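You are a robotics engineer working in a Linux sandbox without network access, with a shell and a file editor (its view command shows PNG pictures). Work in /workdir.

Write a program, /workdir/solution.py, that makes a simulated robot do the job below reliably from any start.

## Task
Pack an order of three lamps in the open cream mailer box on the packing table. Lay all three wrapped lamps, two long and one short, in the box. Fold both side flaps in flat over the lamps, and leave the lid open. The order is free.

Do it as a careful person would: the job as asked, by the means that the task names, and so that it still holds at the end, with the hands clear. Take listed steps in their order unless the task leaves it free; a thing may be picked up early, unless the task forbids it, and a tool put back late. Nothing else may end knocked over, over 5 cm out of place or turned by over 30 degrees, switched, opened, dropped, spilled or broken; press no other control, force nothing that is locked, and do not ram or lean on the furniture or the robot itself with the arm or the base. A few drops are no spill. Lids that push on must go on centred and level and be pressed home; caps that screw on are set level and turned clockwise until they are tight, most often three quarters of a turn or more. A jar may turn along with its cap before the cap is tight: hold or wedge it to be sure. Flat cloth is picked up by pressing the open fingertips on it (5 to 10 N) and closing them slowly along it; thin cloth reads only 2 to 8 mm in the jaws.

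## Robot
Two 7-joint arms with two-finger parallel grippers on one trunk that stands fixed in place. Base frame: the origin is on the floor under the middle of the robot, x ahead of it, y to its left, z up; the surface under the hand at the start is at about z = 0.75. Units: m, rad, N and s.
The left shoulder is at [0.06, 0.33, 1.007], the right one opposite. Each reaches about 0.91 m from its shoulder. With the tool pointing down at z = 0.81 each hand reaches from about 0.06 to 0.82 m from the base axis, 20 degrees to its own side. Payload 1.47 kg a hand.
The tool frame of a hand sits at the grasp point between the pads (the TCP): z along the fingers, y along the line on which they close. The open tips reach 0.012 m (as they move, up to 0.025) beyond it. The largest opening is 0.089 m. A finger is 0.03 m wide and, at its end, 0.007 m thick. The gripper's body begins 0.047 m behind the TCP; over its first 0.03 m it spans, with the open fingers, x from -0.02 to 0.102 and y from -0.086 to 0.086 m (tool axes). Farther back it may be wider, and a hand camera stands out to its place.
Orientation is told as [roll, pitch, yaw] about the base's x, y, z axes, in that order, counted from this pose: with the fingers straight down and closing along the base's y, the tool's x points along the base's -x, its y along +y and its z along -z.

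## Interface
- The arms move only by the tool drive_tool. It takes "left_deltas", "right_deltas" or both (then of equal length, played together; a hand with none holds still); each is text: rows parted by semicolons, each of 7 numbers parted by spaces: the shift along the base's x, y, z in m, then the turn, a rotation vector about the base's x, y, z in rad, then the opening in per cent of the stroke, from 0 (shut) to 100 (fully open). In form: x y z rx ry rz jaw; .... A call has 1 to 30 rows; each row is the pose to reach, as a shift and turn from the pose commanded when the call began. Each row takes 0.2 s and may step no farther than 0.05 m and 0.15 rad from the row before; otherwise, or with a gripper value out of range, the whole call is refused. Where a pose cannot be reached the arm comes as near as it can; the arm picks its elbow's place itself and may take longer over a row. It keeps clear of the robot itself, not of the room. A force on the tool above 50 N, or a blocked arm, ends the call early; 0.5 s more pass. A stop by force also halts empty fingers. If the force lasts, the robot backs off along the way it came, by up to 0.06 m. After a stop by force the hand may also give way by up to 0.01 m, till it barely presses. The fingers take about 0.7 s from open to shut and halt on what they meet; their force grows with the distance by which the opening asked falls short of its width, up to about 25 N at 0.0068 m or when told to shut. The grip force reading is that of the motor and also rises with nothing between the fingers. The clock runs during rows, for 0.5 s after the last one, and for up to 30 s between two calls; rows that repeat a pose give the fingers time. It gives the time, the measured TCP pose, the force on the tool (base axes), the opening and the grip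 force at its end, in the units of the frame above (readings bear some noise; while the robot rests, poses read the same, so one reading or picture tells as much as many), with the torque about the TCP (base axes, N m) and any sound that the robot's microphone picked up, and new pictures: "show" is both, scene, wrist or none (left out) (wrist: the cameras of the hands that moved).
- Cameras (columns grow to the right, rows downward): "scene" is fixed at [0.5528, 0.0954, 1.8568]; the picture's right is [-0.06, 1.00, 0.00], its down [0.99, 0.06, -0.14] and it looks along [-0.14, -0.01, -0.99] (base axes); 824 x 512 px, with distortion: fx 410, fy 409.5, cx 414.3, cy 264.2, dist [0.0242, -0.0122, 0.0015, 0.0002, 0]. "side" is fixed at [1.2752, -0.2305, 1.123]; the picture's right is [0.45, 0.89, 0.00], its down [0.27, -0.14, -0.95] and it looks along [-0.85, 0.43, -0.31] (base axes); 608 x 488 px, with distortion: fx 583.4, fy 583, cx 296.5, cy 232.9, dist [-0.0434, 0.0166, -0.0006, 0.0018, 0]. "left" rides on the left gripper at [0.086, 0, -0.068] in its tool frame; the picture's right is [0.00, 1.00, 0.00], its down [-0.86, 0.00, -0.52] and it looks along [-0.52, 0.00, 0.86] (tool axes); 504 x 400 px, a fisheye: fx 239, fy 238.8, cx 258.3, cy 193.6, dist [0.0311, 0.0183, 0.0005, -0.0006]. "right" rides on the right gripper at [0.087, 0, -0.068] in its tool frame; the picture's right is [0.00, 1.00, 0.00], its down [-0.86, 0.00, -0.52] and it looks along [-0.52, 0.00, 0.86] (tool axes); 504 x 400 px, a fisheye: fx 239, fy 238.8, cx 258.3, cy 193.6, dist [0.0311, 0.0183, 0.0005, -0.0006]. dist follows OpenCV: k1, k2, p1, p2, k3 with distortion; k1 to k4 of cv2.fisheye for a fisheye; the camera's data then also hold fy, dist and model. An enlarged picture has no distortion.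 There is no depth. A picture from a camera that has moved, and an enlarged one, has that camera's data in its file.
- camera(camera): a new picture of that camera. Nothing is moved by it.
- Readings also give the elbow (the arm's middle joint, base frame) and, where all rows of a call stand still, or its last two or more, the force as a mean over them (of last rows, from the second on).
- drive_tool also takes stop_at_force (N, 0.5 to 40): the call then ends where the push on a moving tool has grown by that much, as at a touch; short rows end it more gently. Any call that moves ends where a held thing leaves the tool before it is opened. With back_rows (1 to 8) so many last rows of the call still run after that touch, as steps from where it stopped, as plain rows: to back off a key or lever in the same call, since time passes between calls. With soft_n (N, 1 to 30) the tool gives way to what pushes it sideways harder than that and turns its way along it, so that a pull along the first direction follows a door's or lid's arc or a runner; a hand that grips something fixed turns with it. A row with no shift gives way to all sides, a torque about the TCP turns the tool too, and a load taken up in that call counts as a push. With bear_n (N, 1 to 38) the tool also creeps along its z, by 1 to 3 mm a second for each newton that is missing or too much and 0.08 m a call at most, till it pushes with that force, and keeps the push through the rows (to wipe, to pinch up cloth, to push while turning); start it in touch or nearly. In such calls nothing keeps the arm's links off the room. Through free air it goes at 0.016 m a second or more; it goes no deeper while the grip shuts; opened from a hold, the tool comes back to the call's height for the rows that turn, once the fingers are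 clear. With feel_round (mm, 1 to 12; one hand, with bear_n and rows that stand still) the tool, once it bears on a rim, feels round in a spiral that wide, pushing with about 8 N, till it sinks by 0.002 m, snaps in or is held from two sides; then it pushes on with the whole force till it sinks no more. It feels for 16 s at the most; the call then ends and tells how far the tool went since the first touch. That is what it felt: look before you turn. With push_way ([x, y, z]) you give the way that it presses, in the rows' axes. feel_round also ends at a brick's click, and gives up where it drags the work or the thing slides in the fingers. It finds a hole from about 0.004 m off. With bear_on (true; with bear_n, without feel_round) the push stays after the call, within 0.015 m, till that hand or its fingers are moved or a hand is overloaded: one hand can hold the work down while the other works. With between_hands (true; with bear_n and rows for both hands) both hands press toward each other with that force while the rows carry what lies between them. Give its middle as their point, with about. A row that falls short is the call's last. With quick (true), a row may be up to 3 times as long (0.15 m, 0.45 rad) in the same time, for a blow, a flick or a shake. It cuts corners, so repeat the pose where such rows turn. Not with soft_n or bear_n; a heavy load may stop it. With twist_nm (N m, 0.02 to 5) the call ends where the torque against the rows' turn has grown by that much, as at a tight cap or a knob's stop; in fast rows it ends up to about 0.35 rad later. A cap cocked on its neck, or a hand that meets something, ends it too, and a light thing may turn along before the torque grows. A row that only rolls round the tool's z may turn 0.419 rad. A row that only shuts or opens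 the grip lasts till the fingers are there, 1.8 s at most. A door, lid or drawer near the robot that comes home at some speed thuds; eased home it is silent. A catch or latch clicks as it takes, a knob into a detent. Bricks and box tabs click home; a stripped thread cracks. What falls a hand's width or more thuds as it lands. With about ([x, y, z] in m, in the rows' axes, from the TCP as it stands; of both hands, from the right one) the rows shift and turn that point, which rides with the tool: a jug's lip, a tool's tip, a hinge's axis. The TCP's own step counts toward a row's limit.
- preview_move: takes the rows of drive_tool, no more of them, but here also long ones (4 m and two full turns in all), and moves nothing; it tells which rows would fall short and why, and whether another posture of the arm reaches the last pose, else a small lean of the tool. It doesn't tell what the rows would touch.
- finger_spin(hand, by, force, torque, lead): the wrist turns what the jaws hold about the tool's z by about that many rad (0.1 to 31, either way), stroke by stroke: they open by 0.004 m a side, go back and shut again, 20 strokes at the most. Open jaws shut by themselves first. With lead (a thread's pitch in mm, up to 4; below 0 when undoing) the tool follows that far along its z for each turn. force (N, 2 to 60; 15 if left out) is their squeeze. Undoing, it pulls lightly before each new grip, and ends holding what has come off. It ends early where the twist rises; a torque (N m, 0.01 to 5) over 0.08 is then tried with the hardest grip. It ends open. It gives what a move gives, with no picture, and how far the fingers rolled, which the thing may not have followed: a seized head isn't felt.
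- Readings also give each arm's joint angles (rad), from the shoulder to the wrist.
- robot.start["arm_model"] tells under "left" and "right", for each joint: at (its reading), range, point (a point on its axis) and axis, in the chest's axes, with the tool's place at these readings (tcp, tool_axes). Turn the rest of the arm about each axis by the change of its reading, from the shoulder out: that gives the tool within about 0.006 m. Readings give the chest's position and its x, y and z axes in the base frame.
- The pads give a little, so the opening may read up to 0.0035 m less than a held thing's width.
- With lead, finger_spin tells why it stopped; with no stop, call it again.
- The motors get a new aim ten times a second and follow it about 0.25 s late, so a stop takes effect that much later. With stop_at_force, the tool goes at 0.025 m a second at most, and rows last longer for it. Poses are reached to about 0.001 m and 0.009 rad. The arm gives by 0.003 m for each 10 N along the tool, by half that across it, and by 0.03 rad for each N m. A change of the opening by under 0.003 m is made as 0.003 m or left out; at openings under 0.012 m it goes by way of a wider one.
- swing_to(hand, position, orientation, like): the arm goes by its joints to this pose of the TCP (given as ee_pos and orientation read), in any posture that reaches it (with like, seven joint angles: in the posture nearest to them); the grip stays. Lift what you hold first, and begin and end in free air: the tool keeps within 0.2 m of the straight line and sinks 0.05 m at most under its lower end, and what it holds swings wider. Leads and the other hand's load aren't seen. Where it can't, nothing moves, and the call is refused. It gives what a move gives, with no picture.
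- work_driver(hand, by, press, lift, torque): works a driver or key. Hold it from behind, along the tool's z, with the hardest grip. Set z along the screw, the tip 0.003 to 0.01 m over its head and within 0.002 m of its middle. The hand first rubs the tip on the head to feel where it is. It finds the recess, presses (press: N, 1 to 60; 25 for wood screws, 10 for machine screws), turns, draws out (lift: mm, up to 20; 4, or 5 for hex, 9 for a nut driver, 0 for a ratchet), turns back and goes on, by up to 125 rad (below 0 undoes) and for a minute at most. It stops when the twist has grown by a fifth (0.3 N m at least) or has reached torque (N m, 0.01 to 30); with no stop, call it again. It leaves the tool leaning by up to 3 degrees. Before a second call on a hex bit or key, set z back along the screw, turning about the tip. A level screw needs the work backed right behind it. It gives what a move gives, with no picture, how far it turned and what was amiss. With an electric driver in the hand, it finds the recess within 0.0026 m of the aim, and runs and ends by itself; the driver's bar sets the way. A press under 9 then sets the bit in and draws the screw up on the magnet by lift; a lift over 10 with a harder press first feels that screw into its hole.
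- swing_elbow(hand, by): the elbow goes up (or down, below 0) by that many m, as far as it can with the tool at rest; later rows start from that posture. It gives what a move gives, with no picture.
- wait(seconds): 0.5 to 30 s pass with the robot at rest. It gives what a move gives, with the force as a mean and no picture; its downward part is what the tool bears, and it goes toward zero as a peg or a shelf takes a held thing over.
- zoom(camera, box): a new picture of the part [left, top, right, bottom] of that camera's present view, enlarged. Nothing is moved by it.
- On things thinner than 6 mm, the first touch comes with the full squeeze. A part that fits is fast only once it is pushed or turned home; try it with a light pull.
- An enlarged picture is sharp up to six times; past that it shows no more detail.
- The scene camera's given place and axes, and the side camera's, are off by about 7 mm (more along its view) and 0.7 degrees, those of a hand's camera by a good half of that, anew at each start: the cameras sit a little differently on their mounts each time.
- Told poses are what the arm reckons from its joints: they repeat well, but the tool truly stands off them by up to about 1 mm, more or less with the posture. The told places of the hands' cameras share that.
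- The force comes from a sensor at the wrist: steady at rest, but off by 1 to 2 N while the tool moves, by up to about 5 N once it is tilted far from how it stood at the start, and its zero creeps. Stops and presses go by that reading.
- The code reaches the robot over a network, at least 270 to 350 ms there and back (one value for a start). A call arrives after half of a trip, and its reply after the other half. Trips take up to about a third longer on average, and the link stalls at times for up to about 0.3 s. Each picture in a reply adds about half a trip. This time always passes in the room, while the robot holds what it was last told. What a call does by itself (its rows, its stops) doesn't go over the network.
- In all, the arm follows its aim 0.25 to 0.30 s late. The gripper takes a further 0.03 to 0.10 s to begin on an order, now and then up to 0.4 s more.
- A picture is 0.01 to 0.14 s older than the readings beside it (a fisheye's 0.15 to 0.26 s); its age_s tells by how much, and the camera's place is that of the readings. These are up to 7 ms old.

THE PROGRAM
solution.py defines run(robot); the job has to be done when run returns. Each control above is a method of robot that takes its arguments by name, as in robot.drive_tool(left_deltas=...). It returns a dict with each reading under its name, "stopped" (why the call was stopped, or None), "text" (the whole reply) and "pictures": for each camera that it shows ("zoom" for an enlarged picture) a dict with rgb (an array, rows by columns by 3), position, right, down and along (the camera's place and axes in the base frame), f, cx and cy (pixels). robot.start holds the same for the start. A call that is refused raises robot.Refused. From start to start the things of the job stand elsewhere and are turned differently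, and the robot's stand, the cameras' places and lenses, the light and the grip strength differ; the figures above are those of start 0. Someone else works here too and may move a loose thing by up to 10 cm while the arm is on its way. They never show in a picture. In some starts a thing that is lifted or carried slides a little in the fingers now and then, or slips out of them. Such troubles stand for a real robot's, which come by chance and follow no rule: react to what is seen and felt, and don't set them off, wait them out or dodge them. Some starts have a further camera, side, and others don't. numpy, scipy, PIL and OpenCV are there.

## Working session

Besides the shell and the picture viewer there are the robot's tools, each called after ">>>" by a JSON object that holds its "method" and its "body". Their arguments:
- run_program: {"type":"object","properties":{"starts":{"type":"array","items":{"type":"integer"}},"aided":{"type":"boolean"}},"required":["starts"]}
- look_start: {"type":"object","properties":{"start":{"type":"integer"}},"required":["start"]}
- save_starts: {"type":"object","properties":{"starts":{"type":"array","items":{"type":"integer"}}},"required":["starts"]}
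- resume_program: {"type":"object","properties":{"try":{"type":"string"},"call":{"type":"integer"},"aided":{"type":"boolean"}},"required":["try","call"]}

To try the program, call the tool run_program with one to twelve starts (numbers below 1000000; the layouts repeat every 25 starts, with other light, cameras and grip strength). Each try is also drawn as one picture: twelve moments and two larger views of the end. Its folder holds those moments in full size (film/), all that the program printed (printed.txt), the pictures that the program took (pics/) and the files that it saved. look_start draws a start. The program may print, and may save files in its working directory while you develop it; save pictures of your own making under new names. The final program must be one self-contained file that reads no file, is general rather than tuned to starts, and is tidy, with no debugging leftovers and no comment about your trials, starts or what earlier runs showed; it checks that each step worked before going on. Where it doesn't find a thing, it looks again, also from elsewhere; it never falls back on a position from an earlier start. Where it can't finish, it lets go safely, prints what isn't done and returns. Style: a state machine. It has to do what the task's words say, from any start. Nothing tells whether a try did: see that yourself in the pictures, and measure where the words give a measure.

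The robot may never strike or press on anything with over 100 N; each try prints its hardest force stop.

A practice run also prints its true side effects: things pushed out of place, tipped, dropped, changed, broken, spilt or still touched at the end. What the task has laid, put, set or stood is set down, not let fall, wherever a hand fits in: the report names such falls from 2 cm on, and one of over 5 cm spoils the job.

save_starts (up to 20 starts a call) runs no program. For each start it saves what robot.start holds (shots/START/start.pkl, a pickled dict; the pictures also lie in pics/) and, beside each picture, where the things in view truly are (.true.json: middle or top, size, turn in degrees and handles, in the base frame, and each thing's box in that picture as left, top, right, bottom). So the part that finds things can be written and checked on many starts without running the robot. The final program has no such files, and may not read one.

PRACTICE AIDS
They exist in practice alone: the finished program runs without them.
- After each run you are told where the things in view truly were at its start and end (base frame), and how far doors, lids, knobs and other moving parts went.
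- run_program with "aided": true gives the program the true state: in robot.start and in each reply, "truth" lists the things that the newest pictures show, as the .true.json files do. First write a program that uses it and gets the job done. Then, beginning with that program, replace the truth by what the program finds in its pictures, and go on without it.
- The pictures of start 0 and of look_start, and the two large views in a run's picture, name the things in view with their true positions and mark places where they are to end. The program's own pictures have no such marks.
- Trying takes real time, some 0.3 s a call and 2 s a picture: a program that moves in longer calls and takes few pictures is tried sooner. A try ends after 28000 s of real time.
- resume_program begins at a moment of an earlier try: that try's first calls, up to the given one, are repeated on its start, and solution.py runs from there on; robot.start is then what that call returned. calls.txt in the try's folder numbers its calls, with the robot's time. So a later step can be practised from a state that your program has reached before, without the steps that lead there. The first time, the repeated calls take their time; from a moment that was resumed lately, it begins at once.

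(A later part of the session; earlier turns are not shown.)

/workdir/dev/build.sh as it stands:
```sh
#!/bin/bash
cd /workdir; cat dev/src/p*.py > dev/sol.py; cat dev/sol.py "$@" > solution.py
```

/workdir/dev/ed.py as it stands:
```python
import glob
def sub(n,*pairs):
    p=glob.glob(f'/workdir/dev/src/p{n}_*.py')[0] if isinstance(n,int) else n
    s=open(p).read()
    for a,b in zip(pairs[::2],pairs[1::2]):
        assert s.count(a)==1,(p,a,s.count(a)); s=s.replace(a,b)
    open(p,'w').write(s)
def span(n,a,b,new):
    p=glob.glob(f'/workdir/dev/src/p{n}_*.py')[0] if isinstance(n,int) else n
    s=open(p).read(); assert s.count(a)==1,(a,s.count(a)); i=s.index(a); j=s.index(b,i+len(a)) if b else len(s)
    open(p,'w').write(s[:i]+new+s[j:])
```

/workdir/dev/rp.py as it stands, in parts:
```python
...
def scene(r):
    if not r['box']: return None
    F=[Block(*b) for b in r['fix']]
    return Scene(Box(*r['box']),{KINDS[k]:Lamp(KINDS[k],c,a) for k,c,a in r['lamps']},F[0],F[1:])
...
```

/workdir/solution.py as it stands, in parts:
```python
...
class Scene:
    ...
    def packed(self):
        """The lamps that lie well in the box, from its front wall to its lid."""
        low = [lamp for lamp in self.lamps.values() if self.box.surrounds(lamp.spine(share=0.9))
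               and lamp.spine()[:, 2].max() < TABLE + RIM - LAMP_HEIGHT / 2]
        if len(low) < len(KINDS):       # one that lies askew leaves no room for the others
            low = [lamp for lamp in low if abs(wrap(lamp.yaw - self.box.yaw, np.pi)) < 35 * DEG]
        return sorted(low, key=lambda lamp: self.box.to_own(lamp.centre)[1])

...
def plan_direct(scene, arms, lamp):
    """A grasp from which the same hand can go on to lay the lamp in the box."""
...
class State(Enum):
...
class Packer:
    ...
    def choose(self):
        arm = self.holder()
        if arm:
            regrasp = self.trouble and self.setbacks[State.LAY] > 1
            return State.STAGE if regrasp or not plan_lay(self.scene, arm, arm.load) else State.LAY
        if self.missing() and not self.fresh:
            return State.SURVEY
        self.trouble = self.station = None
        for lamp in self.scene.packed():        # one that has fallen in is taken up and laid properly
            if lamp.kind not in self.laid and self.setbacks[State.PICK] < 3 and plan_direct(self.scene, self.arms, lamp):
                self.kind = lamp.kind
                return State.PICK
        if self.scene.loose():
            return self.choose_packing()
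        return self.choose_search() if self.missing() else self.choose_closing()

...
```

```bash
cd /workdir && cat dev/src/p5_plan.py
```

```text
# --------------------------------------------------------------------------- planning

TIP_GAP = 0.006                 # between the fingertips and what a lamp lies on
LET_GO = 0.008                  # how much wider than a lamp the jaws open to leave it
SHUT_HALF = 0.013               # half the thickness of the shut fingers
PINCH_OPENING = 0.04
FLAT, SPLAYED = 10 * DEG, 130 * DEG       # a flap's angle when it is folded in, and when it hangs far out
PITCHES = np.array([10, 20, 30]) * DEG


@dataclass(frozen=True, eq=False)
class Scene:
    """What is known about the table.  A lamp in a hand is not part of it."""
    box: Box
    lamps: dict
    table: Block
    fixtures: list

    def obstacles(self, flaps=SIDES, give=0.0):
        """Everything on the table as blocks; lamps may be brushed aside by `give`."""
        lamps = [block.grown(-give) for lamp in self.lamps.values() for block in lamp.blocks()]
        return self.box.blocks(flaps) + self.fixtures + lamps

    def with_lamp(self, lamp):
        return replace(self, lamps={**self.lamps, lamp.kind: lamp})

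    def without(self, kind):
        return replace(self, lamps={other: lamp for other, lamp in self.lamps.items() if other != kind})

    def with_box(self, box):
        """The scene with the box elsewhere; the lamps in it go along."""
        old = self.box
        carried = {kind: lamp.seen_from(old.origin, old.axes).placed(box.origin, box.axes)
                   for kind, lamp in self.lamps.items() if old.surrounds(lamp.centre)}
        return replace(self, box=box, lamps={**self.lamps, **carried})

    def on_table(self, points):
        offsets = (points - self.table.centre) @ self.table.axes
        return bool(np.all(np.abs(offsets[..., :2]) < self.table.half[:2] - 0.05))

    def packed(self):
        """The lamps that lie well in the box, from its front wall to its lid."""
        low = [lamp for lamp in self.lamps.values() if self.box.surrounds(lamp.spine(share=0.9))
               and lamp.spine()[:, 2].max() < TABLE + RIM - LAMP_HEIGHT / 2]
        if len(low) < len(KINDS):       # one that lies askew leaves no room for the others
            low = [lamp for lamp in low if abs(wrap(lamp.yaw - self.box.yaw, np.pi)) < 35 * DEG]
        return sorted(low, key=lambda lamp: self.box.to_own(lamp.centre)[1])

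    def loose(self):
        packed = self.packed()
        return [lamp for lamp in self.lamps.values() if lamp not in packed]

    def lane(self):
        """The middle and the width of the widest free strip in the box."""
        bounds = [-INNER_Y]
        for lamp in self.packed():
            bounds.extend(np.sort(self.box.to_own(lamp.spine(share=0.5))[:, 1]) + [-lamp.half[1], lamp.half[1]])
        low, high = max(np.reshape([*bounds, INNER_Y], (-1, 2)), key=np.diff)
        return (low + high) / 2, high - low


@dataclass(frozen=True, eq=False)
class Stroke:
    """A piece of work: the hand comes down to the first point of `way` and leaves from the last."""
    arm: Arm
    axes: np.ndarray
    way: np.ndarray
    opening: float
    cost: float


def cheapest(options):
    return min(filter(None, options), key=lambda stroke: stroke.cost, default=None)


def easy(stroke, limit):
    return bool(stroke) and stroke.cost < limit


def feasible(arm, ways, frames, opening, costs, obstacles, load=None, least=0.002):
    """Those of the candidates that are in reach and touch nothing, the best first."""
    ends = [ways[:, 0], ways[:, -1]][:ways.shape[1]]
    paths = np.concatenate([ways, *map(arm.way_up, ends)], axis=1)
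    turns = Rotation.from_matrix(frames @ arm.axes.T).magnitude()
    begun = (turns < 5 * DEG) & (norm(paths - arm.point).min(axis=1) < 0.015)       # not given up lightly
    reached, wrists = arm.posture(paths, frames[:, None], leeway=0.04 * begun[:, None])
    index = np.flatnonzero(reached.all(axis=1))
    if not len(index):
        return []
    ample, count = 0.012, paths.shape[1]
    body = hand_blocks(opening) + (load.blocks() if load else [])
    gaps = np.minimum(clearance(body, paths[index], frames[index].repeat(count, axis=0), obstacles, ample),
                      clearance([WRIST], wrists[index], np.eye(3), obstacles, ample)).reshape(-1, count).min(axis=1)
    slack = np.minimum(arm.stretch - norm(wrists[index] - arm.shoulder).max(axis=1), ample)
    costs = (costs + np.minimum(2 * turns, 0.3) - 0.8 * begun)[index]
    costs += 4 * (1 - gaps / ample) ** 2 + 2 * (1 - slack / ample) ** 2
    for stroke in arm.failed:
        alike = norm(frames[index] - stroke.axes).sum(axis=1) + norm(ways[index, 0] - stroke.way[0]) / 0.05 < 0.15
        costs += 3 * alike
    return [Stroke(arm, frames[index[i]], ways[index[i]], opening, costs[i])
            for i in np.argsort(costs) if gaps[i] > least]


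def low_fingers(spots, frames, opening, support):
    """TCPs that put the fingers' middle line through the spots and their tips just over the support."""
    along = frames[..., 2]
    tips = support + TIP_GAP + 0.016 * abs(frames[..., 2, 0]) + (opening / 2 + 0.007) * abs(frames[..., 2, 1])
    return spots + along * ((tips - spots[..., 2]) / along[..., 2] - tip_reach(opening))[..., None]


def grasps(scene, arm, lamp):
    """Ways to take the lamp across its middle, the best first."""
    others, box = scene.without(lamp.kind), scene.box
    boxed = box.surrounds(lamp.centre)
    overhead = [box.flap_sheet(side) for side in SIDES] if boxed else box.blocks() + scene.fixtures
    lifted = clearance(lamp.seen_from(lamp.centre, lamp.axes).blocks(), arm.way_up(lamp.centre), lamp.axes, overhead)
    if lifted.min() < (-0.006 if boxed else 0.004):
        return []
    for spare, least, slack in ((0.024, 0.002, [0]), (0.012, -0.002, [0]), (0.014, -0.003, [-1, 0, 1]))[:2 + boxed]:
        sense, pitch, offset, aside, askew = combinations([0, np.pi], [-10 * DEG, 0, *PITCHES],
                                                          np.arange(-2, 3) * 0.013, slack, slack)
        frames = tool_axes(lamp.yaw + sense + 7 * DEG * askew, pitch)
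        spots = lamp.centre + np.outer(offset, lamp.axes[:, 0]) + np.outer(0.004 * aside, lamp.axes[:, 1])
        ways = low_fingers(spots, frames, lamp.kind.width, spots[:, 2] - LAMP_HEIGHT / 2)[:, None]
        costs = (2 * abs(pitch - 12 * DEG) + (offset / 0.018) ** 2 + max(0.0, 4 - lifted.min() / 0.005)
                 + 3 * (least < 0) + 0.5 * (abs(aside) + abs(askew)))
        strokes = feasible(arm, ways, frames, lamp.kind.width + spare, costs, others.obstacles(), least=least)
        if strokes:
            return strokes
    return []


def set_downs(arm, held, centres, lamp_axes, costs, obstacles, least=0.002):
    frames = lamp_axes @ held.axes.T
    ways = (centres - frames @ held.centre)[:, None]
    return feasible(arm, ways, frames, held.kind.width + LET_GO, costs, obstacles, held, least)


def plan_lay(scene, arm, held):
    """Lay the held lamp along the widest free strip of the box."""
    along, across, sense, roll = combinations([-0.012, 0, 0.012], [-0.012, -0.003, 0, 0.003, 0.012],
                                              [0, np.pi], np.array([-12, -6, 0, 6, 12]) * DEG)
    centres = scene.box.to_world(np.c_[along, across + scene.lane()[0], FLOOR + LAMP_HEIGHT / 2 + 0.01 * abs(roll)])
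    costs = 20 * (abs(along) + abs(across)) + (roll / 0.18) ** 2
    return cheapest(set_downs(arm, held, centres, about(2, scene.box.yaw + sense) @ about(0, roll), costs,
                              scene.obstacles(), least=0.0))


def plan_direct(scene, arms, lamp):
    """A grasp from which the same hand can go on to lay the lamp in the box."""
    options = []
    for arm in arms:
        for grasp in grasps(scene, arm, lamp):
            if options and grasp.cost > cheapest(options).cost - 0.3 or len(options) > 7:
                break
            lay = plan_lay(scene.without(lamp.kind), arm, lamp.seen_from(grasp.way[0], grasp.axes))
            if lay:
                options.append(replace(grasp, cost=grasp.cost + lay.cost))
    return cheapest(options)


def usual_holds(kind):
    """How a lamp lies in the jaws after an ordinary grasp."""
    lamp, frames = Lamp(kind, LAMP_HEIGHT / 2 * UP, np.eye(3)), tool_axes(0.0, PITCHES)
    return map(lamp.seen_from, low_fingers(lamp.centre, frames, kind.width, 0.0), frames)


def has_room(scene, arms, kind):
    return any(plan_lay(scene.without(kind), arm, held) for held in usual_holds(kind) for arm in arms)


def plan_any_grasp(scene, arms, lamp):
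    return cheapest(grasp for arm in arms for grasp in grasps(scene, arm, lamp))


def plan_stage(scene, arms, arm, station):
    """Set the held lamp down where one of `arms` can take it to the box once that stands at `station`."""
    later = scene.with_box(station)
    x, y, yaw = combinations(np.arange(0.3, 0.62, 0.05), np.arange(-0.25, 0.42, 0.05), np.arange(12) * 30 * DEG)
    centres, frames = at_height(np.c_[x, y, x], TABLE + LAMP_HEIGHT / 2), about(2, yaw)
    column = Block(0.05 * UP, np.eye(3), arm.load.half + 0.05 * UP)
    room = clearance([column], centres, frames, scene.obstacles() + station.blocks(), 0.06)
    costs = np.hypot(x - 0.45, y) - 10 * room
    for i in np.argsort(costs)[:200]:
        lamp = Lamp(arm.load.kind, centres[i], frames[i])
        if room[i] > 0.02 and scene.on_table(lamp.spine()):
            stroke = cheapest(set_downs(arm, arm.load, centres[[i]], frames[[i]], costs[[i]], scene.obstacles()))
            if stroke and (not arms or plan_direct(replace(later, lamps={}), arms, lamp)):
                return stroke
    return None


def plan_nudge(scene, arms, lamp, side):
    """Push a lamp in the box to the wall on that side with the shut fingers, nearer the end that lags."""
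    box, width = scene.box, lamp.kind.width
    skew = wrap(lamp.yaw - box.yaw, np.pi)
    lagging = -side * np.clip(0.15 * skew, -0.04, 0.04)
    sense, pitch, roll, gap, lift, along = combinations(
        [0, np.pi], [*PITCHES, 38 * DEG], np.arange(-2, 3) * 10 * DEG, [0.008, 0.002, -0.006], [0.002, 0.009],
        0.7 * lagging + np.array([-0.012, 0, 0.012]))
    frames = tool_axes(box.yaw + sense, pitch, roll)
    spots = np.repeat((box.to_own(lamp.centre) + np.outer(along, heading(skew)))[:, None], 2, axis=1)
    spots[:, 0, 1] -= side * (width / 2 + SHUT_HALF + gap + 0.02 * abs(skew))
    spots[:, 1, 1] = side * (INNER_Y - width - SHUT_HALF)
    ways = low_fingers(box.to_world(spots), frames[:, None], 0.0, TABLE + FLOOR + lift[:, None])
    costs = (2 * abs(pitch - 12 * DEG) + (roll / 0.2) ** 2 + ((0.008 - gap) / 0.005) ** 2 + 30 * lift
             + ((along - lagging) / 0.02) ** 2)
    obstacles = scene.without(lamp.kind).obstacles(give=0.005)
    return cheapest(stroke for arm in arms for stroke in feasible(arm, ways, frames, 0.0, costs, obstacles))


def plan_shove(scene, arms, lamp):
    """Push a hemmed-in lamp with the shut fingers, lengthwise or sideways, to where it can be grasped."""
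    others = scene.without(lamp.kind)
    spin, pitch = combinations(np.arange(4) * 90 * DEG, np.arange(-2, 4) * 14 * DEG)
    frames = tool_axes(lamp.yaw + spin, pitch)
    for distance, quarter in itertools.product(np.arange(0.03, 0.25, 0.035), range(4)):
        push = heading(lamp.yaw + quarter * 90 * DEG)
        freed = replace(lamp, centre=lamp.centre + distance * push)
        gaps = clearance(lamp.blocks(), np.outer(np.linspace(0.02, distance, 4), push), np.eye(3), others.obstacles())
        if gaps.min() > -0.008 and scene.on_table(freed.centre) and easy(plan_any_grasp(others, arms, freed), 3.0):
            spots = lamp.centre + np.outer(np.array([-0.014, distance]) - lamp.half[quarter % 2] - SHUT_HALF, push)
            ways = low_fingers(spots, frames[:, None], 0.0, lamp.centre[2] - LAMP_HEIGHT / 2)
            stroke = cheapest(stroke for arm in arms
                              for stroke in feasible(arm, ways, frames, 0.0, abs(pitch), others.obstacles(give=0.005)))
            if stroke:
                return stroke
    return None


def plan_fold(scene, arms, side):
    """Sweep a flap over with the shut fingers, at one of its ends, where it has no slot."""
    box, options = scene.box, []
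    angles, radii, veers = np.linspace(min(box.flap(side) + 14 * DEG, 197 * DEG), 0, 9), FLAP_LENGTH, [0.0]
    if box.flap(side) > SPLAYED:        # come down farther out, and reach under it
        angles, veers = np.r_[angles[0], np.linspace(angles[0], 0, 13)], np.arange(-2, 3) * 30 * DEG
        radii = FLAP_LENGTH + 0.03 * np.eye(len(angles), 1)
    for arm in arms:
        end, lean, spin, veer = combinations([-0.062, 0.062], np.arange(0, 51, 10) * DEG,
                                             np.arange(-2, 3) * 45 * DEG, veers)
        hinges = np.c_[np.full_like(end, side * HINGE_X), end, np.full_like(end, HINGE_Z + WALL / 2)]
        bearing = arm.bearing(box.to_world(hinges)) + veer
        frames = rotation(lean[:, None] * heading(bearing - np.pi / 2)) @ tool_axes(bearing + spin)
        own = box.axes.T @ frames
        # The flap's top edge rests on the side of the fingers until it has passed their slant,
        # and from then on their leading corner rests on its face.
        slant = np.minimum(angles, np.arctan2(-own[:, 2, 2], side * own[:, 0, 2])[:, None])
        spoke = np.array([[-side, 0, 0], UP, [0, 0, 0]])
        contact = hinges[:, None] + (radii * heading(angles) - 0.018 * heading(slant)) @ spoke
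        leading = np.clip(8 * heading(slant - np.pi / 2) @ spoke @ own, -1, 1) * [0.016, 0.008, 0]
        ways = box.to_world(contact - (leading + tip_reach(0.0) * UP) @ own.transpose(0, 2, 1))
        edgewise = np.maximum(box.flap(side) - slant[:, 0] - 50 * DEG, 0) * (box.flap(side) > SPLAYED)
        options += feasible(arm, ways, frames, 0.0, 2 * lean + 0.5 * (abs(spin) + abs(veer)) + 10 * edgewise,
                            [box.lid_sheets()[1], box.flap_sheet(-side), scene.table, *scene.fixtures])[:1]
    return cheapest(options)


def plan_pinch(scene, arms, target, side):
    """Take a standing flap by its top edge, such that the hand can slide the box to `target`."""
    box, card = scene.box, scene.box.flap_sheet(side)
    if not 70 * DEG < box.flap(side) < 150 * DEG:
        return None
    end, sense, pitch = combinations([-0.06, 0.06], SIDES, np.arange(-10, 41, 10) * DEG)
    across, outward, inward = card.axes.T
    frames = np.stack([np.outer(sense, across), np.outer(sense, inward), np.tile(-outward, (len(end), 1))], axis=-1)
    frames = frames @ about(1, pitch)
    grips = card.centre + np.outer(end, across) + (card.half[1] - 0.002) * outward
    ways = np.stack([grips + 0.045 * outward, grips], axis=1)
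    carried = target.to_world(box.to_own(ways)), target.axes @ box.axes.T @ frames
    options = []
    for arm, i in itertools.product(arms, range(len(end))):
        costs = abs(pitch[[i]] - 10 * DEG)
        here = feasible(arm, ways[[i]], frames[[i]], PINCH_OPENING, costs, scene.obstacles([-side]))
        if here and feasible(arm, carried[0][[i]], carried[1][[i]], PINCH_OPENING, costs, scene.fixtures):
            options += here
    return cheapest(options)


def workable(scene, arms, limit):
    """Whether the box can be filled and both its flaps folded where it stands."""
    box = replace(scene.box, flaps=tuple(np.minimum(scene.box.flaps, SPLAYED)))
    empty = replace(scene, box=box, lamps={})
    lamp = Lamp(KINDS[1], box.to_world([0, 0, FLOOR + LAMP_HEIGHT / 2]), box.axes)
    lays = (set_downs(arm, held, np.tile(lamp.centre, (3, 1)), about(2, box.yaw + sense) @ about(0, [-0.1, 0, 0.1]),
                      np.zeros(3), empty.obstacles())
            for held in usual_holds(lamp.kind) for arm in arms for sense in (0, np.pi))
    return (any(easy(cheapest(strokes), limit) for strokes in lays)
            and all(easy(plan_nudge(empty, arms, lamp, side), limit) for side in SIDES)
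            and all(easy(plan_fold(empty, arms, side), limit) for side in SIDES))


def sweep_gaps(box, target, obstacles):
    """The box's distance from the obstacles, stage by stage on its way to `target`."""
    stages = [box.adjusted(share * target.shift_from(box)) for share in np.linspace(0, 1, 6)]
    return clearance(replace(box, x=0.0, y=0.0, yaw=0.0).blocks(), [stage.origin - TABLE * UP for stage in stages],
                     [stage.axes for stage in stages], obstacles)


def slides_freely(box, target, obstacles):
    gaps = sweep_gaps(box, target, obstacles)
    return gaps.min() > min(0.01, gaps[0] - 0.001)


def plan_station(scene, arms):
    """The nearest place for the box at which it covers no lamp and, if both can be had, can be worked on.

    Returns that place and the lamps that have to be cleared out of the way first.
    """
    def graspable(box, lamp, limit):
        return easy(plan_any_grasp(replace(scene, box=box, lamps={}, fixtures=[]), arms, lamp), limit)

    def within_pull(target):
        return any(plan_pinch(scene, arms, target, side) for side in SIDES)

    box = scene.box
    outside = [lamp for lamp in scene.loose() if not box.surrounds(lamp.centre)]
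    covered = [lamp for lamp in outside if not graspable(box, lamp, 5.0)]
    if not covered and workable(scene, arms, 4.0) or not within_pull(box):
        return box, []
    shifts = np.transpose(combinations(np.arange(-10, 7) * 0.02, np.arange(-9, 10) * 0.02, np.arange(-4, 5) * 0.2))
    costs = norm(shifts[:, :2]) + 0.15 * abs(shifts[:, 2]) + 0.1 * np.maximum(abs(shifts[:, 2]) - 0.4, 0)
    best, best_cost = (box, []), np.inf
    for i in np.argsort(costs)[1:]:
        if costs[i] > best_cost:
            break
        target = box.adjusted(shifts[i])
        short = box.adjusted(shifts[i] * (1 - 0.008 / costs[i]))        # it may not get quite there
        if not (all(graspable(short, lamp, 1.5) for lamp in covered)
                and slides_freely(box, target, scene.fixtures + [b for lamp in covered for b in lamp.blocks()])):
            continue
        final = workable(scene.with_box(short), arms, 2.7)
        in_the_way = [lamp for lamp in outside
                      if not (slides_freely(box, target, lamp.blocks()) and graspable(target, lamp, 2.5))]
        cost = costs[i] + 0.03 * len(in_the_way) + 0.08 * (not final)
        if cost < best_cost and (final or covered) and within_pull(target):
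            best, best_cost = (target, in_the_way), cost
    return best


def viewpoint(arm, target, spin, least_lean):
    """A hand pose whose camera looks down at the target from close by."""
    bearing, leans = arm.bearing(target), np.arange(least_lean, 66 * DEG, 5 * DEG)
    frames = rotation(np.outer(leans, heading(bearing - np.pi / 2))) @ tool_axes(bearing + spin, 20 * DEG)
    for distance in (0.30, 0.38, 0.46):
        points = target - frames @ ([0.086, 0, -0.068] + distance * np.array([-0.34, 0, 0.94]))
        usable = np.flatnonzero(arm.reaches(points, frames) & (points[:, 2] > TRAVEL))
        if len(usable):
            return points[usable[0]], frames[usable[0]]
    return None
```

```bash
cd /workdir && cat dev/src/p1_base.py dev/src/p2_arm.py
```

```text
"""Pack three wrapped lamps in the mailer box and fold its side flaps in.

The hand cameras find the box, the lamps and the bin.  A small planner tests
hand poses against the arms' reach and against a block model of the scene, and
a state machine (class Packer) carries the steps out and checks each of them.
Units are m, rad and N.
"""
import copy
import itertools
from collections import Counter
from contextlib import suppress
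from dataclasses import dataclass, replace
from enum import Enum, auto
from functools import cached_property, partial

import cv2
import numpy as np
from scipy.spatial.transform import Rotation

TABLE = 0.75
TRAVEL = TABLE + 0.25           # TCP height from which a swing keeps a held lamp over flaps and bin
TOLD_ZERO = np.diag([-1.0, 1.0, -1.0])      # the tool's axes where its orientation reads zero
UP = np.array([0.0, 0.0, 1.0])
STROKE = 0.0889
DEG = np.pi / 180


# --------------------------------------------------------------------------- geometry

def wrap(angle, period=2 * np.pi):
    return (angle + period / 2) % period - period / 2


def norm(vectors):
    return np.linalg.norm(vectors, axis=-1)


def unit(vectors):
    return vectors / np.maximum(norm(vectors), 1e-12)[..., None]


def dot(a, b):
    return np.sum(a * b, axis=-1)


def heading(angle):
    return np.stack([np.cos(angle), np.sin(angle), np.zeros_like(angle)], axis=-1)


def rotation(rotvec):
    return Rotation.from_rotvec(rotvec).as_matrix()


def turn_between(start, end):
    return Rotation.from_matrix(end @ start.T).as_rotvec()


def about(axis, angle):
    """Rotation (or a stack of them) about the x, y or z axis, given as 0, 1 or 2."""
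    return rotation(np.multiply.outer(angle, np.eye(3)[axis]))


def tool_axes(yaw, pitch=0.0, roll=0.0):
    """Fingers down and the camera toward `yaw`; pitch raises the camera, roll tips the jaws."""
    return about(2, yaw) @ about(0, roll) @ about(1, -pitch) @ np.diag([1.0, -1.0, -1.0])


def at_height(points, z):
    raised = np.array(points, dtype=float)
    raised[..., 2] = z
    return raised


def combinations(*choices):
    """All combinations of the choices, as one flat array for each of them."""
    return [grid.ravel() for grid in np.meshgrid(*choices, indexing="ij")]


@dataclass(frozen=True)
class Block:
    """An oriented cuboid; its axes are the columns of `axes`."""
    centre: np.ndarray
    axes: np.ndarray
    half: np.ndarray

    @staticmethod
    def spanning(x, y, z):
        spans = np.array([x, y, z], dtype=float)
        return Block(spans.mean(axis=1), np.eye(3), np.ptp(spans, axis=1) / 2)

    def placed(self, origin, axes):
        return Block(origin + axes @ self.centre, axes @ self.axes, self.half)

    def grown(self, by):
        return replace(self, half=self.half + by)

    def corners(self):
        signs = np.array(list(itertools.product((-1, 1), repeat=3)))
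        return self.centre + (signs * self.half) @ self.axes.T


def clearance(parts, origins, frames, obstacles, enough=0.04):
    """Least gap (up to `enough`) between the obstacles and a body in each of its poses."""
    origins, frames = np.reshape(origins, (-1, 3)), np.reshape(frames, (-1, 3, 3))
    frames = np.broadcast_to(frames, (len(origins), 3, 3))
    least = np.full(len(origins), enough)
    halves = np.array([part.half for part in parts])
    own_axes = np.array([part.axes for part in parts])
    centres = origins[:, None] + np.einsum("nij,kj->nki", frames, [part.centre for part in parts])
    for other in obstacles:
        offsets = (centres - other.centre) @ other.axes
        rough = norm(np.maximum(np.abs(offsets) - other.half, 0)) - norm(halves)
        pose, part = np.nonzero(rough < least[:, None])
        if len(pose):
            axes = other.axes.T @ frames[pose] @ own_axes[part]
            np.minimum.at(least, pose, separation(offsets[pose, part], axes, halves[part], other.half))
    return least


def separation(offsets, axes, halves, other_half):
    """Separating-axis gap between oriented blocks and an upright one at the origin."""
    own = axes.transpose(0, 2, 1)
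    crossed = np.cross(own[:, :, None], np.eye(3)).reshape(-1, 9, 3)
    crossed[norm(crossed) < 1e-6] = UP
    lines = np.concatenate([np.broadcast_to(np.eye(3), own.shape), own, unit(crossed)], axis=1)
    extent = dot(np.abs(lines @ axes), halves[:, None]) + np.abs(lines) @ other_half
    return (np.abs(dot(lines, offsets[:, None])) - extent).max(axis=1)


# --------------------------------------------------------------------------- the robot

class Setback(Exception):
    """A step did not go as planned; the state machine backs off and looks again."""


class Rethink(Setback):
    """A closer look has ruled the plan out before anything was touched."""


def tip_reach(opening):
    """How far the fingertips stand beyond the TCP; they ride on a swinging link."""
    return np.sqrt(0.055 ** 2 - (opening / 2 - 0.009) ** 2) - 0.030


def finger_blocks(opening):
    inner, tip = opening / 2, tip_reach(opening)
    elbow = np.interp(opening, [0, 0.044, 0.071, STROKE], [0.052, 0.072, 0.082, 0.086])
    shapes = [(0.016, inner, inner + 0.007, tip - 0.043, tip),
              (0.009, inner, inner + 0.0135, tip - 0.043, tip - 0.009),
              (0.014, inner + 0.003, inner + 0.022, tip - 0.052, tip - 0.043),
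              (0.014, inner + 0.003, inner + 0.034, tip - 0.062, tip - 0.051),
              (0.007, inner + 0.020, elbow, -0.085, tip - 0.060)]
    return [Block.spanning((-x, x), (side * y0, side * y1), (z0, z1))
            for x, y0, y1, z0, z1 in shapes for side in (1, -1)]


HAND_BODY = [Block.spanning((-0.023, 0.023), (-0.053, 0.053), (-0.080, -0.047)),       # palm
             Block.spanning((-0.057, 0.038), (-0.053, 0.053), (-0.160, -0.080)),       # housing
             Block.spanning((0.075, 0.111), (-0.013, 0.013), (-0.103, -0.064)),        # camera
             Block.spanning((0.036, 0.085), (-0.006, 0.006), (-0.130, -0.088)),        # its stalk
             Block.spanning((-0.045, 0.045), (-0.045, 0.045), (-0.280, -0.160))]       # flange
WRIST = Block(np.zeros(3), np.eye(3), np.full(3, 0.05))


def hand_blocks(opening):
    """The hand in its tool frame."""
    return finger_blocks(opening) + HAND_BODY


class Arm:
    """One arm: what it can reach, and its moves, each checked against the readings."""

    GATE, HOVER = 2, -1             # places in way_up

    def __init__(self, robot, name):
        self.robot, self.name = robot, name
        self.side = 1 if name == "left" else -1
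        model = robot.start["arm_model"][name]
        joints = np.array(model["point"])
        self.shoulder = joints[1] + robot.start["chest position"]
        self.yaw_sense = model["axis"][0][2]
        self.upper, self.fore = norm(joints[3] - joints[1]), norm(joints[4] - joints[3])
        self.stretch = self.upper + self.fore - 0.012
        self.crook = np.arccos(abs(unit(joints[4] - joints[3]) @ model["axis"][4]))
        to_tcp = np.array(model["tool_axes"]) @ (model["tcp"] - joints[4])
        self.hand_length, self.hand_offset = to_tcp[2], norm(to_tcp[:2])
        self.reply = robot.start
        self.point, self.axes = self.measured()
        self.jaw = self.width
        self.load = None                # the lamp in the jaws, in the tool frame
        self.failed = []                # strokes that went wrong, which plans then steer clear of

    @property
    def width(self):
        return self.reply[self.name + "_grip_width"]

    @property
    def squeeze(self):
        """The grip force.  The motor's reading counts only as far as something holds the jaws apart."""
        return min(self.reply[self.name + "_finger_force"], 5000 * (self.width - self.jaw))

    def measured(self):
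        turned = Rotation.from_euler("xyz", self.reply[self.name + "_orientation"]).as_matrix()
        return np.array(self.reply[self.name + "_ee_pos"]), turned @ TOLD_ZERO

    def bearing(self, points):
        away = points - self.shoulder
        return np.arctan2(away[..., 1], away[..., 0])

    def posture(self, points, frames, leeway=0.0):
        """For the elbow-up posture: whether each pose is well in reach, and the wrist's place."""
        def off_axis(vectors):
            return vectors - dot(vectors, along)[..., None] * along

        along = frames[..., 2]
        flange = points - self.shoulder - self.hand_length * along
        outward = ahead = unit(off_axis(flange * [1, 1, 0]))
        for _ in range(5):
            wrist = flange - self.hand_offset * outward
            span, radius, level = norm(wrist), norm(wrist[..., :2]), unit(wrist * [1, 1, 0])
            cosine = (span ** 2 + self.fore ** 2 - self.upper ** 2) / (2 * span * self.fore)
            slope = np.arctan2(wrist[..., 2], radius) - np.arccos(np.clip(cosine, -1, 1)) - self.crook
            forearm = level * np.cos(slope)[..., None] + UP * np.sin(slope)[..., None]
            bend = dot(forearm, ahead)
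            outward = unit(outward + unit(off_axis(forearm) + np.maximum(0.2 - bend, 0)[..., None] * ahead))
        sideways = np.abs(np.cross(level, along)[..., 2])
        in_range = (span < self.stretch + 0.1 * leeway) & (radius > 0.15 - 0.1 * leeway)
        can_lean = bend + leeway > np.minimum(2 * sideways - 0.3, 0.1)      # a straight wrist cannot
        can_spin = dot(frames[..., 0], outward) + leeway > np.cos(2.7)      # the last joint has stops
        return in_range & can_lean & can_spin, wrist + self.shoulder

    def reaches(self, points, frames):
        return self.posture(points, frames)[0]

    def drive(self, poses, **options):
        """Play the poses as rows.  Returns False if a touch stopped the hand."""
        for first in range(0, len(poses), 30):
            batch = poses[first:first + 30]
            jaw = np.clip(100 * self.jaw / STROKE, 0, 100)
            rows = [[*(point - self.point), *turn_between(self.axes, axes), jaw] for point, axes in batch]
            text = "; ".join(" ".join(f"{value:.5f}" for value in row) for row in rows)
            self.reply = self.robot.drive_tool(**{self.name + "_deltas": text}, **options)
            if not self.arrived(*batch[-1]):
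                if self.reply["stopped"] and "stop_at_force" in options:
                    return False
                raise Setback(self.reply["stopped"] or f"the {self.name} hand fell short")
        return True

    def arrived(self, point, axes):
        """Update the pose that the next rows count from, and tell whether the aim was met."""
        self.point, self.axes = self.measured()
        miss, twist = point - self.point, turn_between(self.axes, axes)
        if self.reply["stopped"] or norm(miss) > 0.006 or norm(twist) > 0.04:
            return False
        self.point, self.axes = self.point + 0.75 * miss, rotation(0.75 * twist) @ self.axes
        return True

    def line(self, points, axes=None, step=0.04, **options):
        """Go straight through the points, turning to `axes` on the way to the first."""
        poses, last, last_axes = [], self.point, self.axes
        axes = self.axes if axes is None else axes
        for point in np.reshape(points, (-1, 3)):
            twist = turn_between(last_axes, axes)
            count = int(max(norm(point - last) / step, norm(twist) / 0.12)) + 1
            poses += [(last + share * (point - last), rotation(share * twist) @ last_axes)
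                      for share in np.arange(1, count + 1) / count]
            last, last_axes = point, axes
        return self.drive(poses, **options)

    def feel(self, points, force=3.0, step=0.005):
        """Creep along a line.  Returns True if something was touched."""
        return not self.line(points, step=step, stop_at_force=force)

    def creep(self, points, force=3.0):
        """Creep along a line on which nothing should push back."""
        if self.feel(points, force):
            raise Setback(f"the {self.name} hand met something on its way")

    def push(self, start, end):
        """Come down at `start`, push what lies there toward `end` until it resists, and ease off."""
        self.creep(start)
        self.feel(end, force=5.0, step=0.004)
        self.line(self.point + 0.006 * unit(start - end))

    def touch_down(self, point, doubt=0.014, force=3.0):
        """Go down until the hand or its load rests on what should be at about that height."""
        self.creep(point + doubt * UP, force)
        if not self.feel(point - (doubt + 0.01) * UP, step=0.0015):
            raise Setback(f"the {self.name} hand felt nothing under it")

    def way_up(self, points):
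        """From each point to travel height: straight up at first, then in a little if the arm is stretched."""
        radius = norm((points - self.shoulder)[..., :2])
        inward = -np.clip(0.4 * (radius - 0.55), 0, 0.06)[..., None] * heading(self.bearing(points))
        gate = at_height(points, np.minimum(points[..., 2] + 0.09, TRAVEL - 0.02))
        hover = at_height(points + inward, TRAVEL)
        return np.stack([*np.linspace(points, gate, 4)[1:], *np.linspace(gate, hover, 4)[1:]], axis=-2)

    def rise(self):
        if self.point[2] < TRAVEL - 0.02:
            way = self.way_up(self.point)
            excess = norm(self.posture(way, self.axes)[1] - self.shoulder) - self.stretch
            self.line(way - 1.2 * np.maximum(excess, 0)[:, None] * heading(self.bearing(way)), step=0.025)

    def swing(self, point, axes):
        """Go by the joints to the elbow-up posture for that pose; rows alone let the elbow wander."""
        bearing = self.bearing(point)
        spin = wrap(bearing - np.arctan2(axes[1, 0] + axes[0, 1], axes[0, 0] - axes[1, 1]))
        stretch = norm(self.posture(point, axes)[1] - self.shoulder) - 0.35
        like = [self.yaw_sense * bearing, 3.5 * stretch - 0.2, 0, 2 - 4 * stretch, 0, 1.2, self.yaw_sense * spin]
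        orientation = Rotation.from_matrix(axes @ TOLD_ZERO).as_euler("xyz")
        self.reply = self.robot.swing_to(hand=self.name, position=point.tolist(), orientation=orientation.tolist(),
                                         like=[float(angle) for angle in like])
        if not self.arrived(point, axes):
            raise Setback(self.reply["stopped"] or f"the {self.name} hand fell short")

    def travel(self, point, axes):
        """Cross the table above everything on it, in two swings if it is far round."""
        self.rise()
        start, end = self.bearing(self.point), self.bearing(point)
        if abs(end - start) > 80 * DEG:
            halfway = (start + end) / 2
            self.swing(at_height(self.shoulder + 0.45 * heading(halfway), TRAVEL + 0.04), tool_axes(halfway))
        self.swing(point, axes)

    def park(self):
        """Go out of the other arm's way."""
        bearing = self.side * 35 * DEG
        point = at_height(self.shoulder + 0.38 * heading(bearing), TABLE + 0.38)
        if norm(point - self.point) > 0.02:
            self.travel(point, tool_axes(bearing))

    def set_jaw(self, opening):
        self.jaw = opening
        with suppress(Setback):         # a lamp that rolls between the closing pads can end the call early
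            self.drive([(self.point, self.axes)])
        if self.width < opening - 0.004:
            self.drive([(self.point, self.axes)] * 3)

    def grip(self, width, force=13.0):
        """Close step by step to a gentle squeeze: a full one can break a lamp."""
        stiffness = 2600.0
        self.set_jaw(width + 0.004)
        for _ in range(8):
            step = (force - self.squeeze) / stiffness if self.holding() else 0.004
            if step < 0.001 or self.jaw < 0.024:
                break
            wanted = self.jaw - step
            if step < 0.0032:       # the jaws make no smaller step
                self.set_jaw(self.jaw + 0.0032)
            self.set_jaw(wanted)
        return self.holding()

    def holding(self):
        return self.width > 0.025 and self.squeeze > 1.5
```

```bash
cd /workdir/dev && python - <<'E'
from ed import *
sub(6,'''        for lamp in self.scene.packed():        # one that has fallen in is taken up and laid properly
            if lamp.kind not in self.laid and self.setbacks[State.PICK] < 3 and plan_direct(self.scene, self.arms, lamp):
''','''        fallen_in = [lamp for lamp in self.scene.packed() if lamp.kind not in self.laid]
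        for lamp in fallen_in:                  # it is taken up again and laid properly
            if self.setbacks[State.PICK] < 3 and plan_direct(self.scene, self.arms, lamp):
''')
E
bash build.sh; cd /workdir; awk 'length>120{print FILENAME": "FNR": "length}' solution.py; python - <<'E'
import ast,re,collections
s=open('/workdir/solution.py').read(); t=ast.parse(s)
names=set()
for n in ast.walk(t):
    if isinstance(n,(ast.FunctionDef,ast.ClassDef)): names.add(n.name)
    if isinstance(n,ast.Name) and isinstance(n.ctx,ast.Store): names.add(n.id)
    if isinstance(n,ast.Attribute) and isinstance(n.ctx,ast.Store): names.add(n.attr)
    if isinstance(n,ast.alias): names.add(n.asname or n.name)
    if isinstance(n,ast.arg): names.add(n.arg)
c=collections.Counter(re.findall(r'\w+',s))
print([n for n in names if c[n]<2])
for f in ast.walk(t):
    if isinstance(f,ast.FunctionDef):
        st={n.id for n in ast.walk(f) if isinstance(n,ast.Name) and isinstance(n.ctx,ast.Store)}|{a.arg for a in f.args.args}
        ld={n.id for n in ast.walk(f) if isinstance(n,ast.Name) and isinstance(n.ctx,ast.Load)}
        u=st-ld-{'_','self'}
        if u: print(f.name,u)
E
tail -5 solution.py; cp solution.py dev/cand_027.py
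```

```text
['pick', 'choose', 'nudge', 'shove']
        return replace(scene, fixtures=scene.fixtures + clutter)


def run(robot):
    Packer(robot).run()
```

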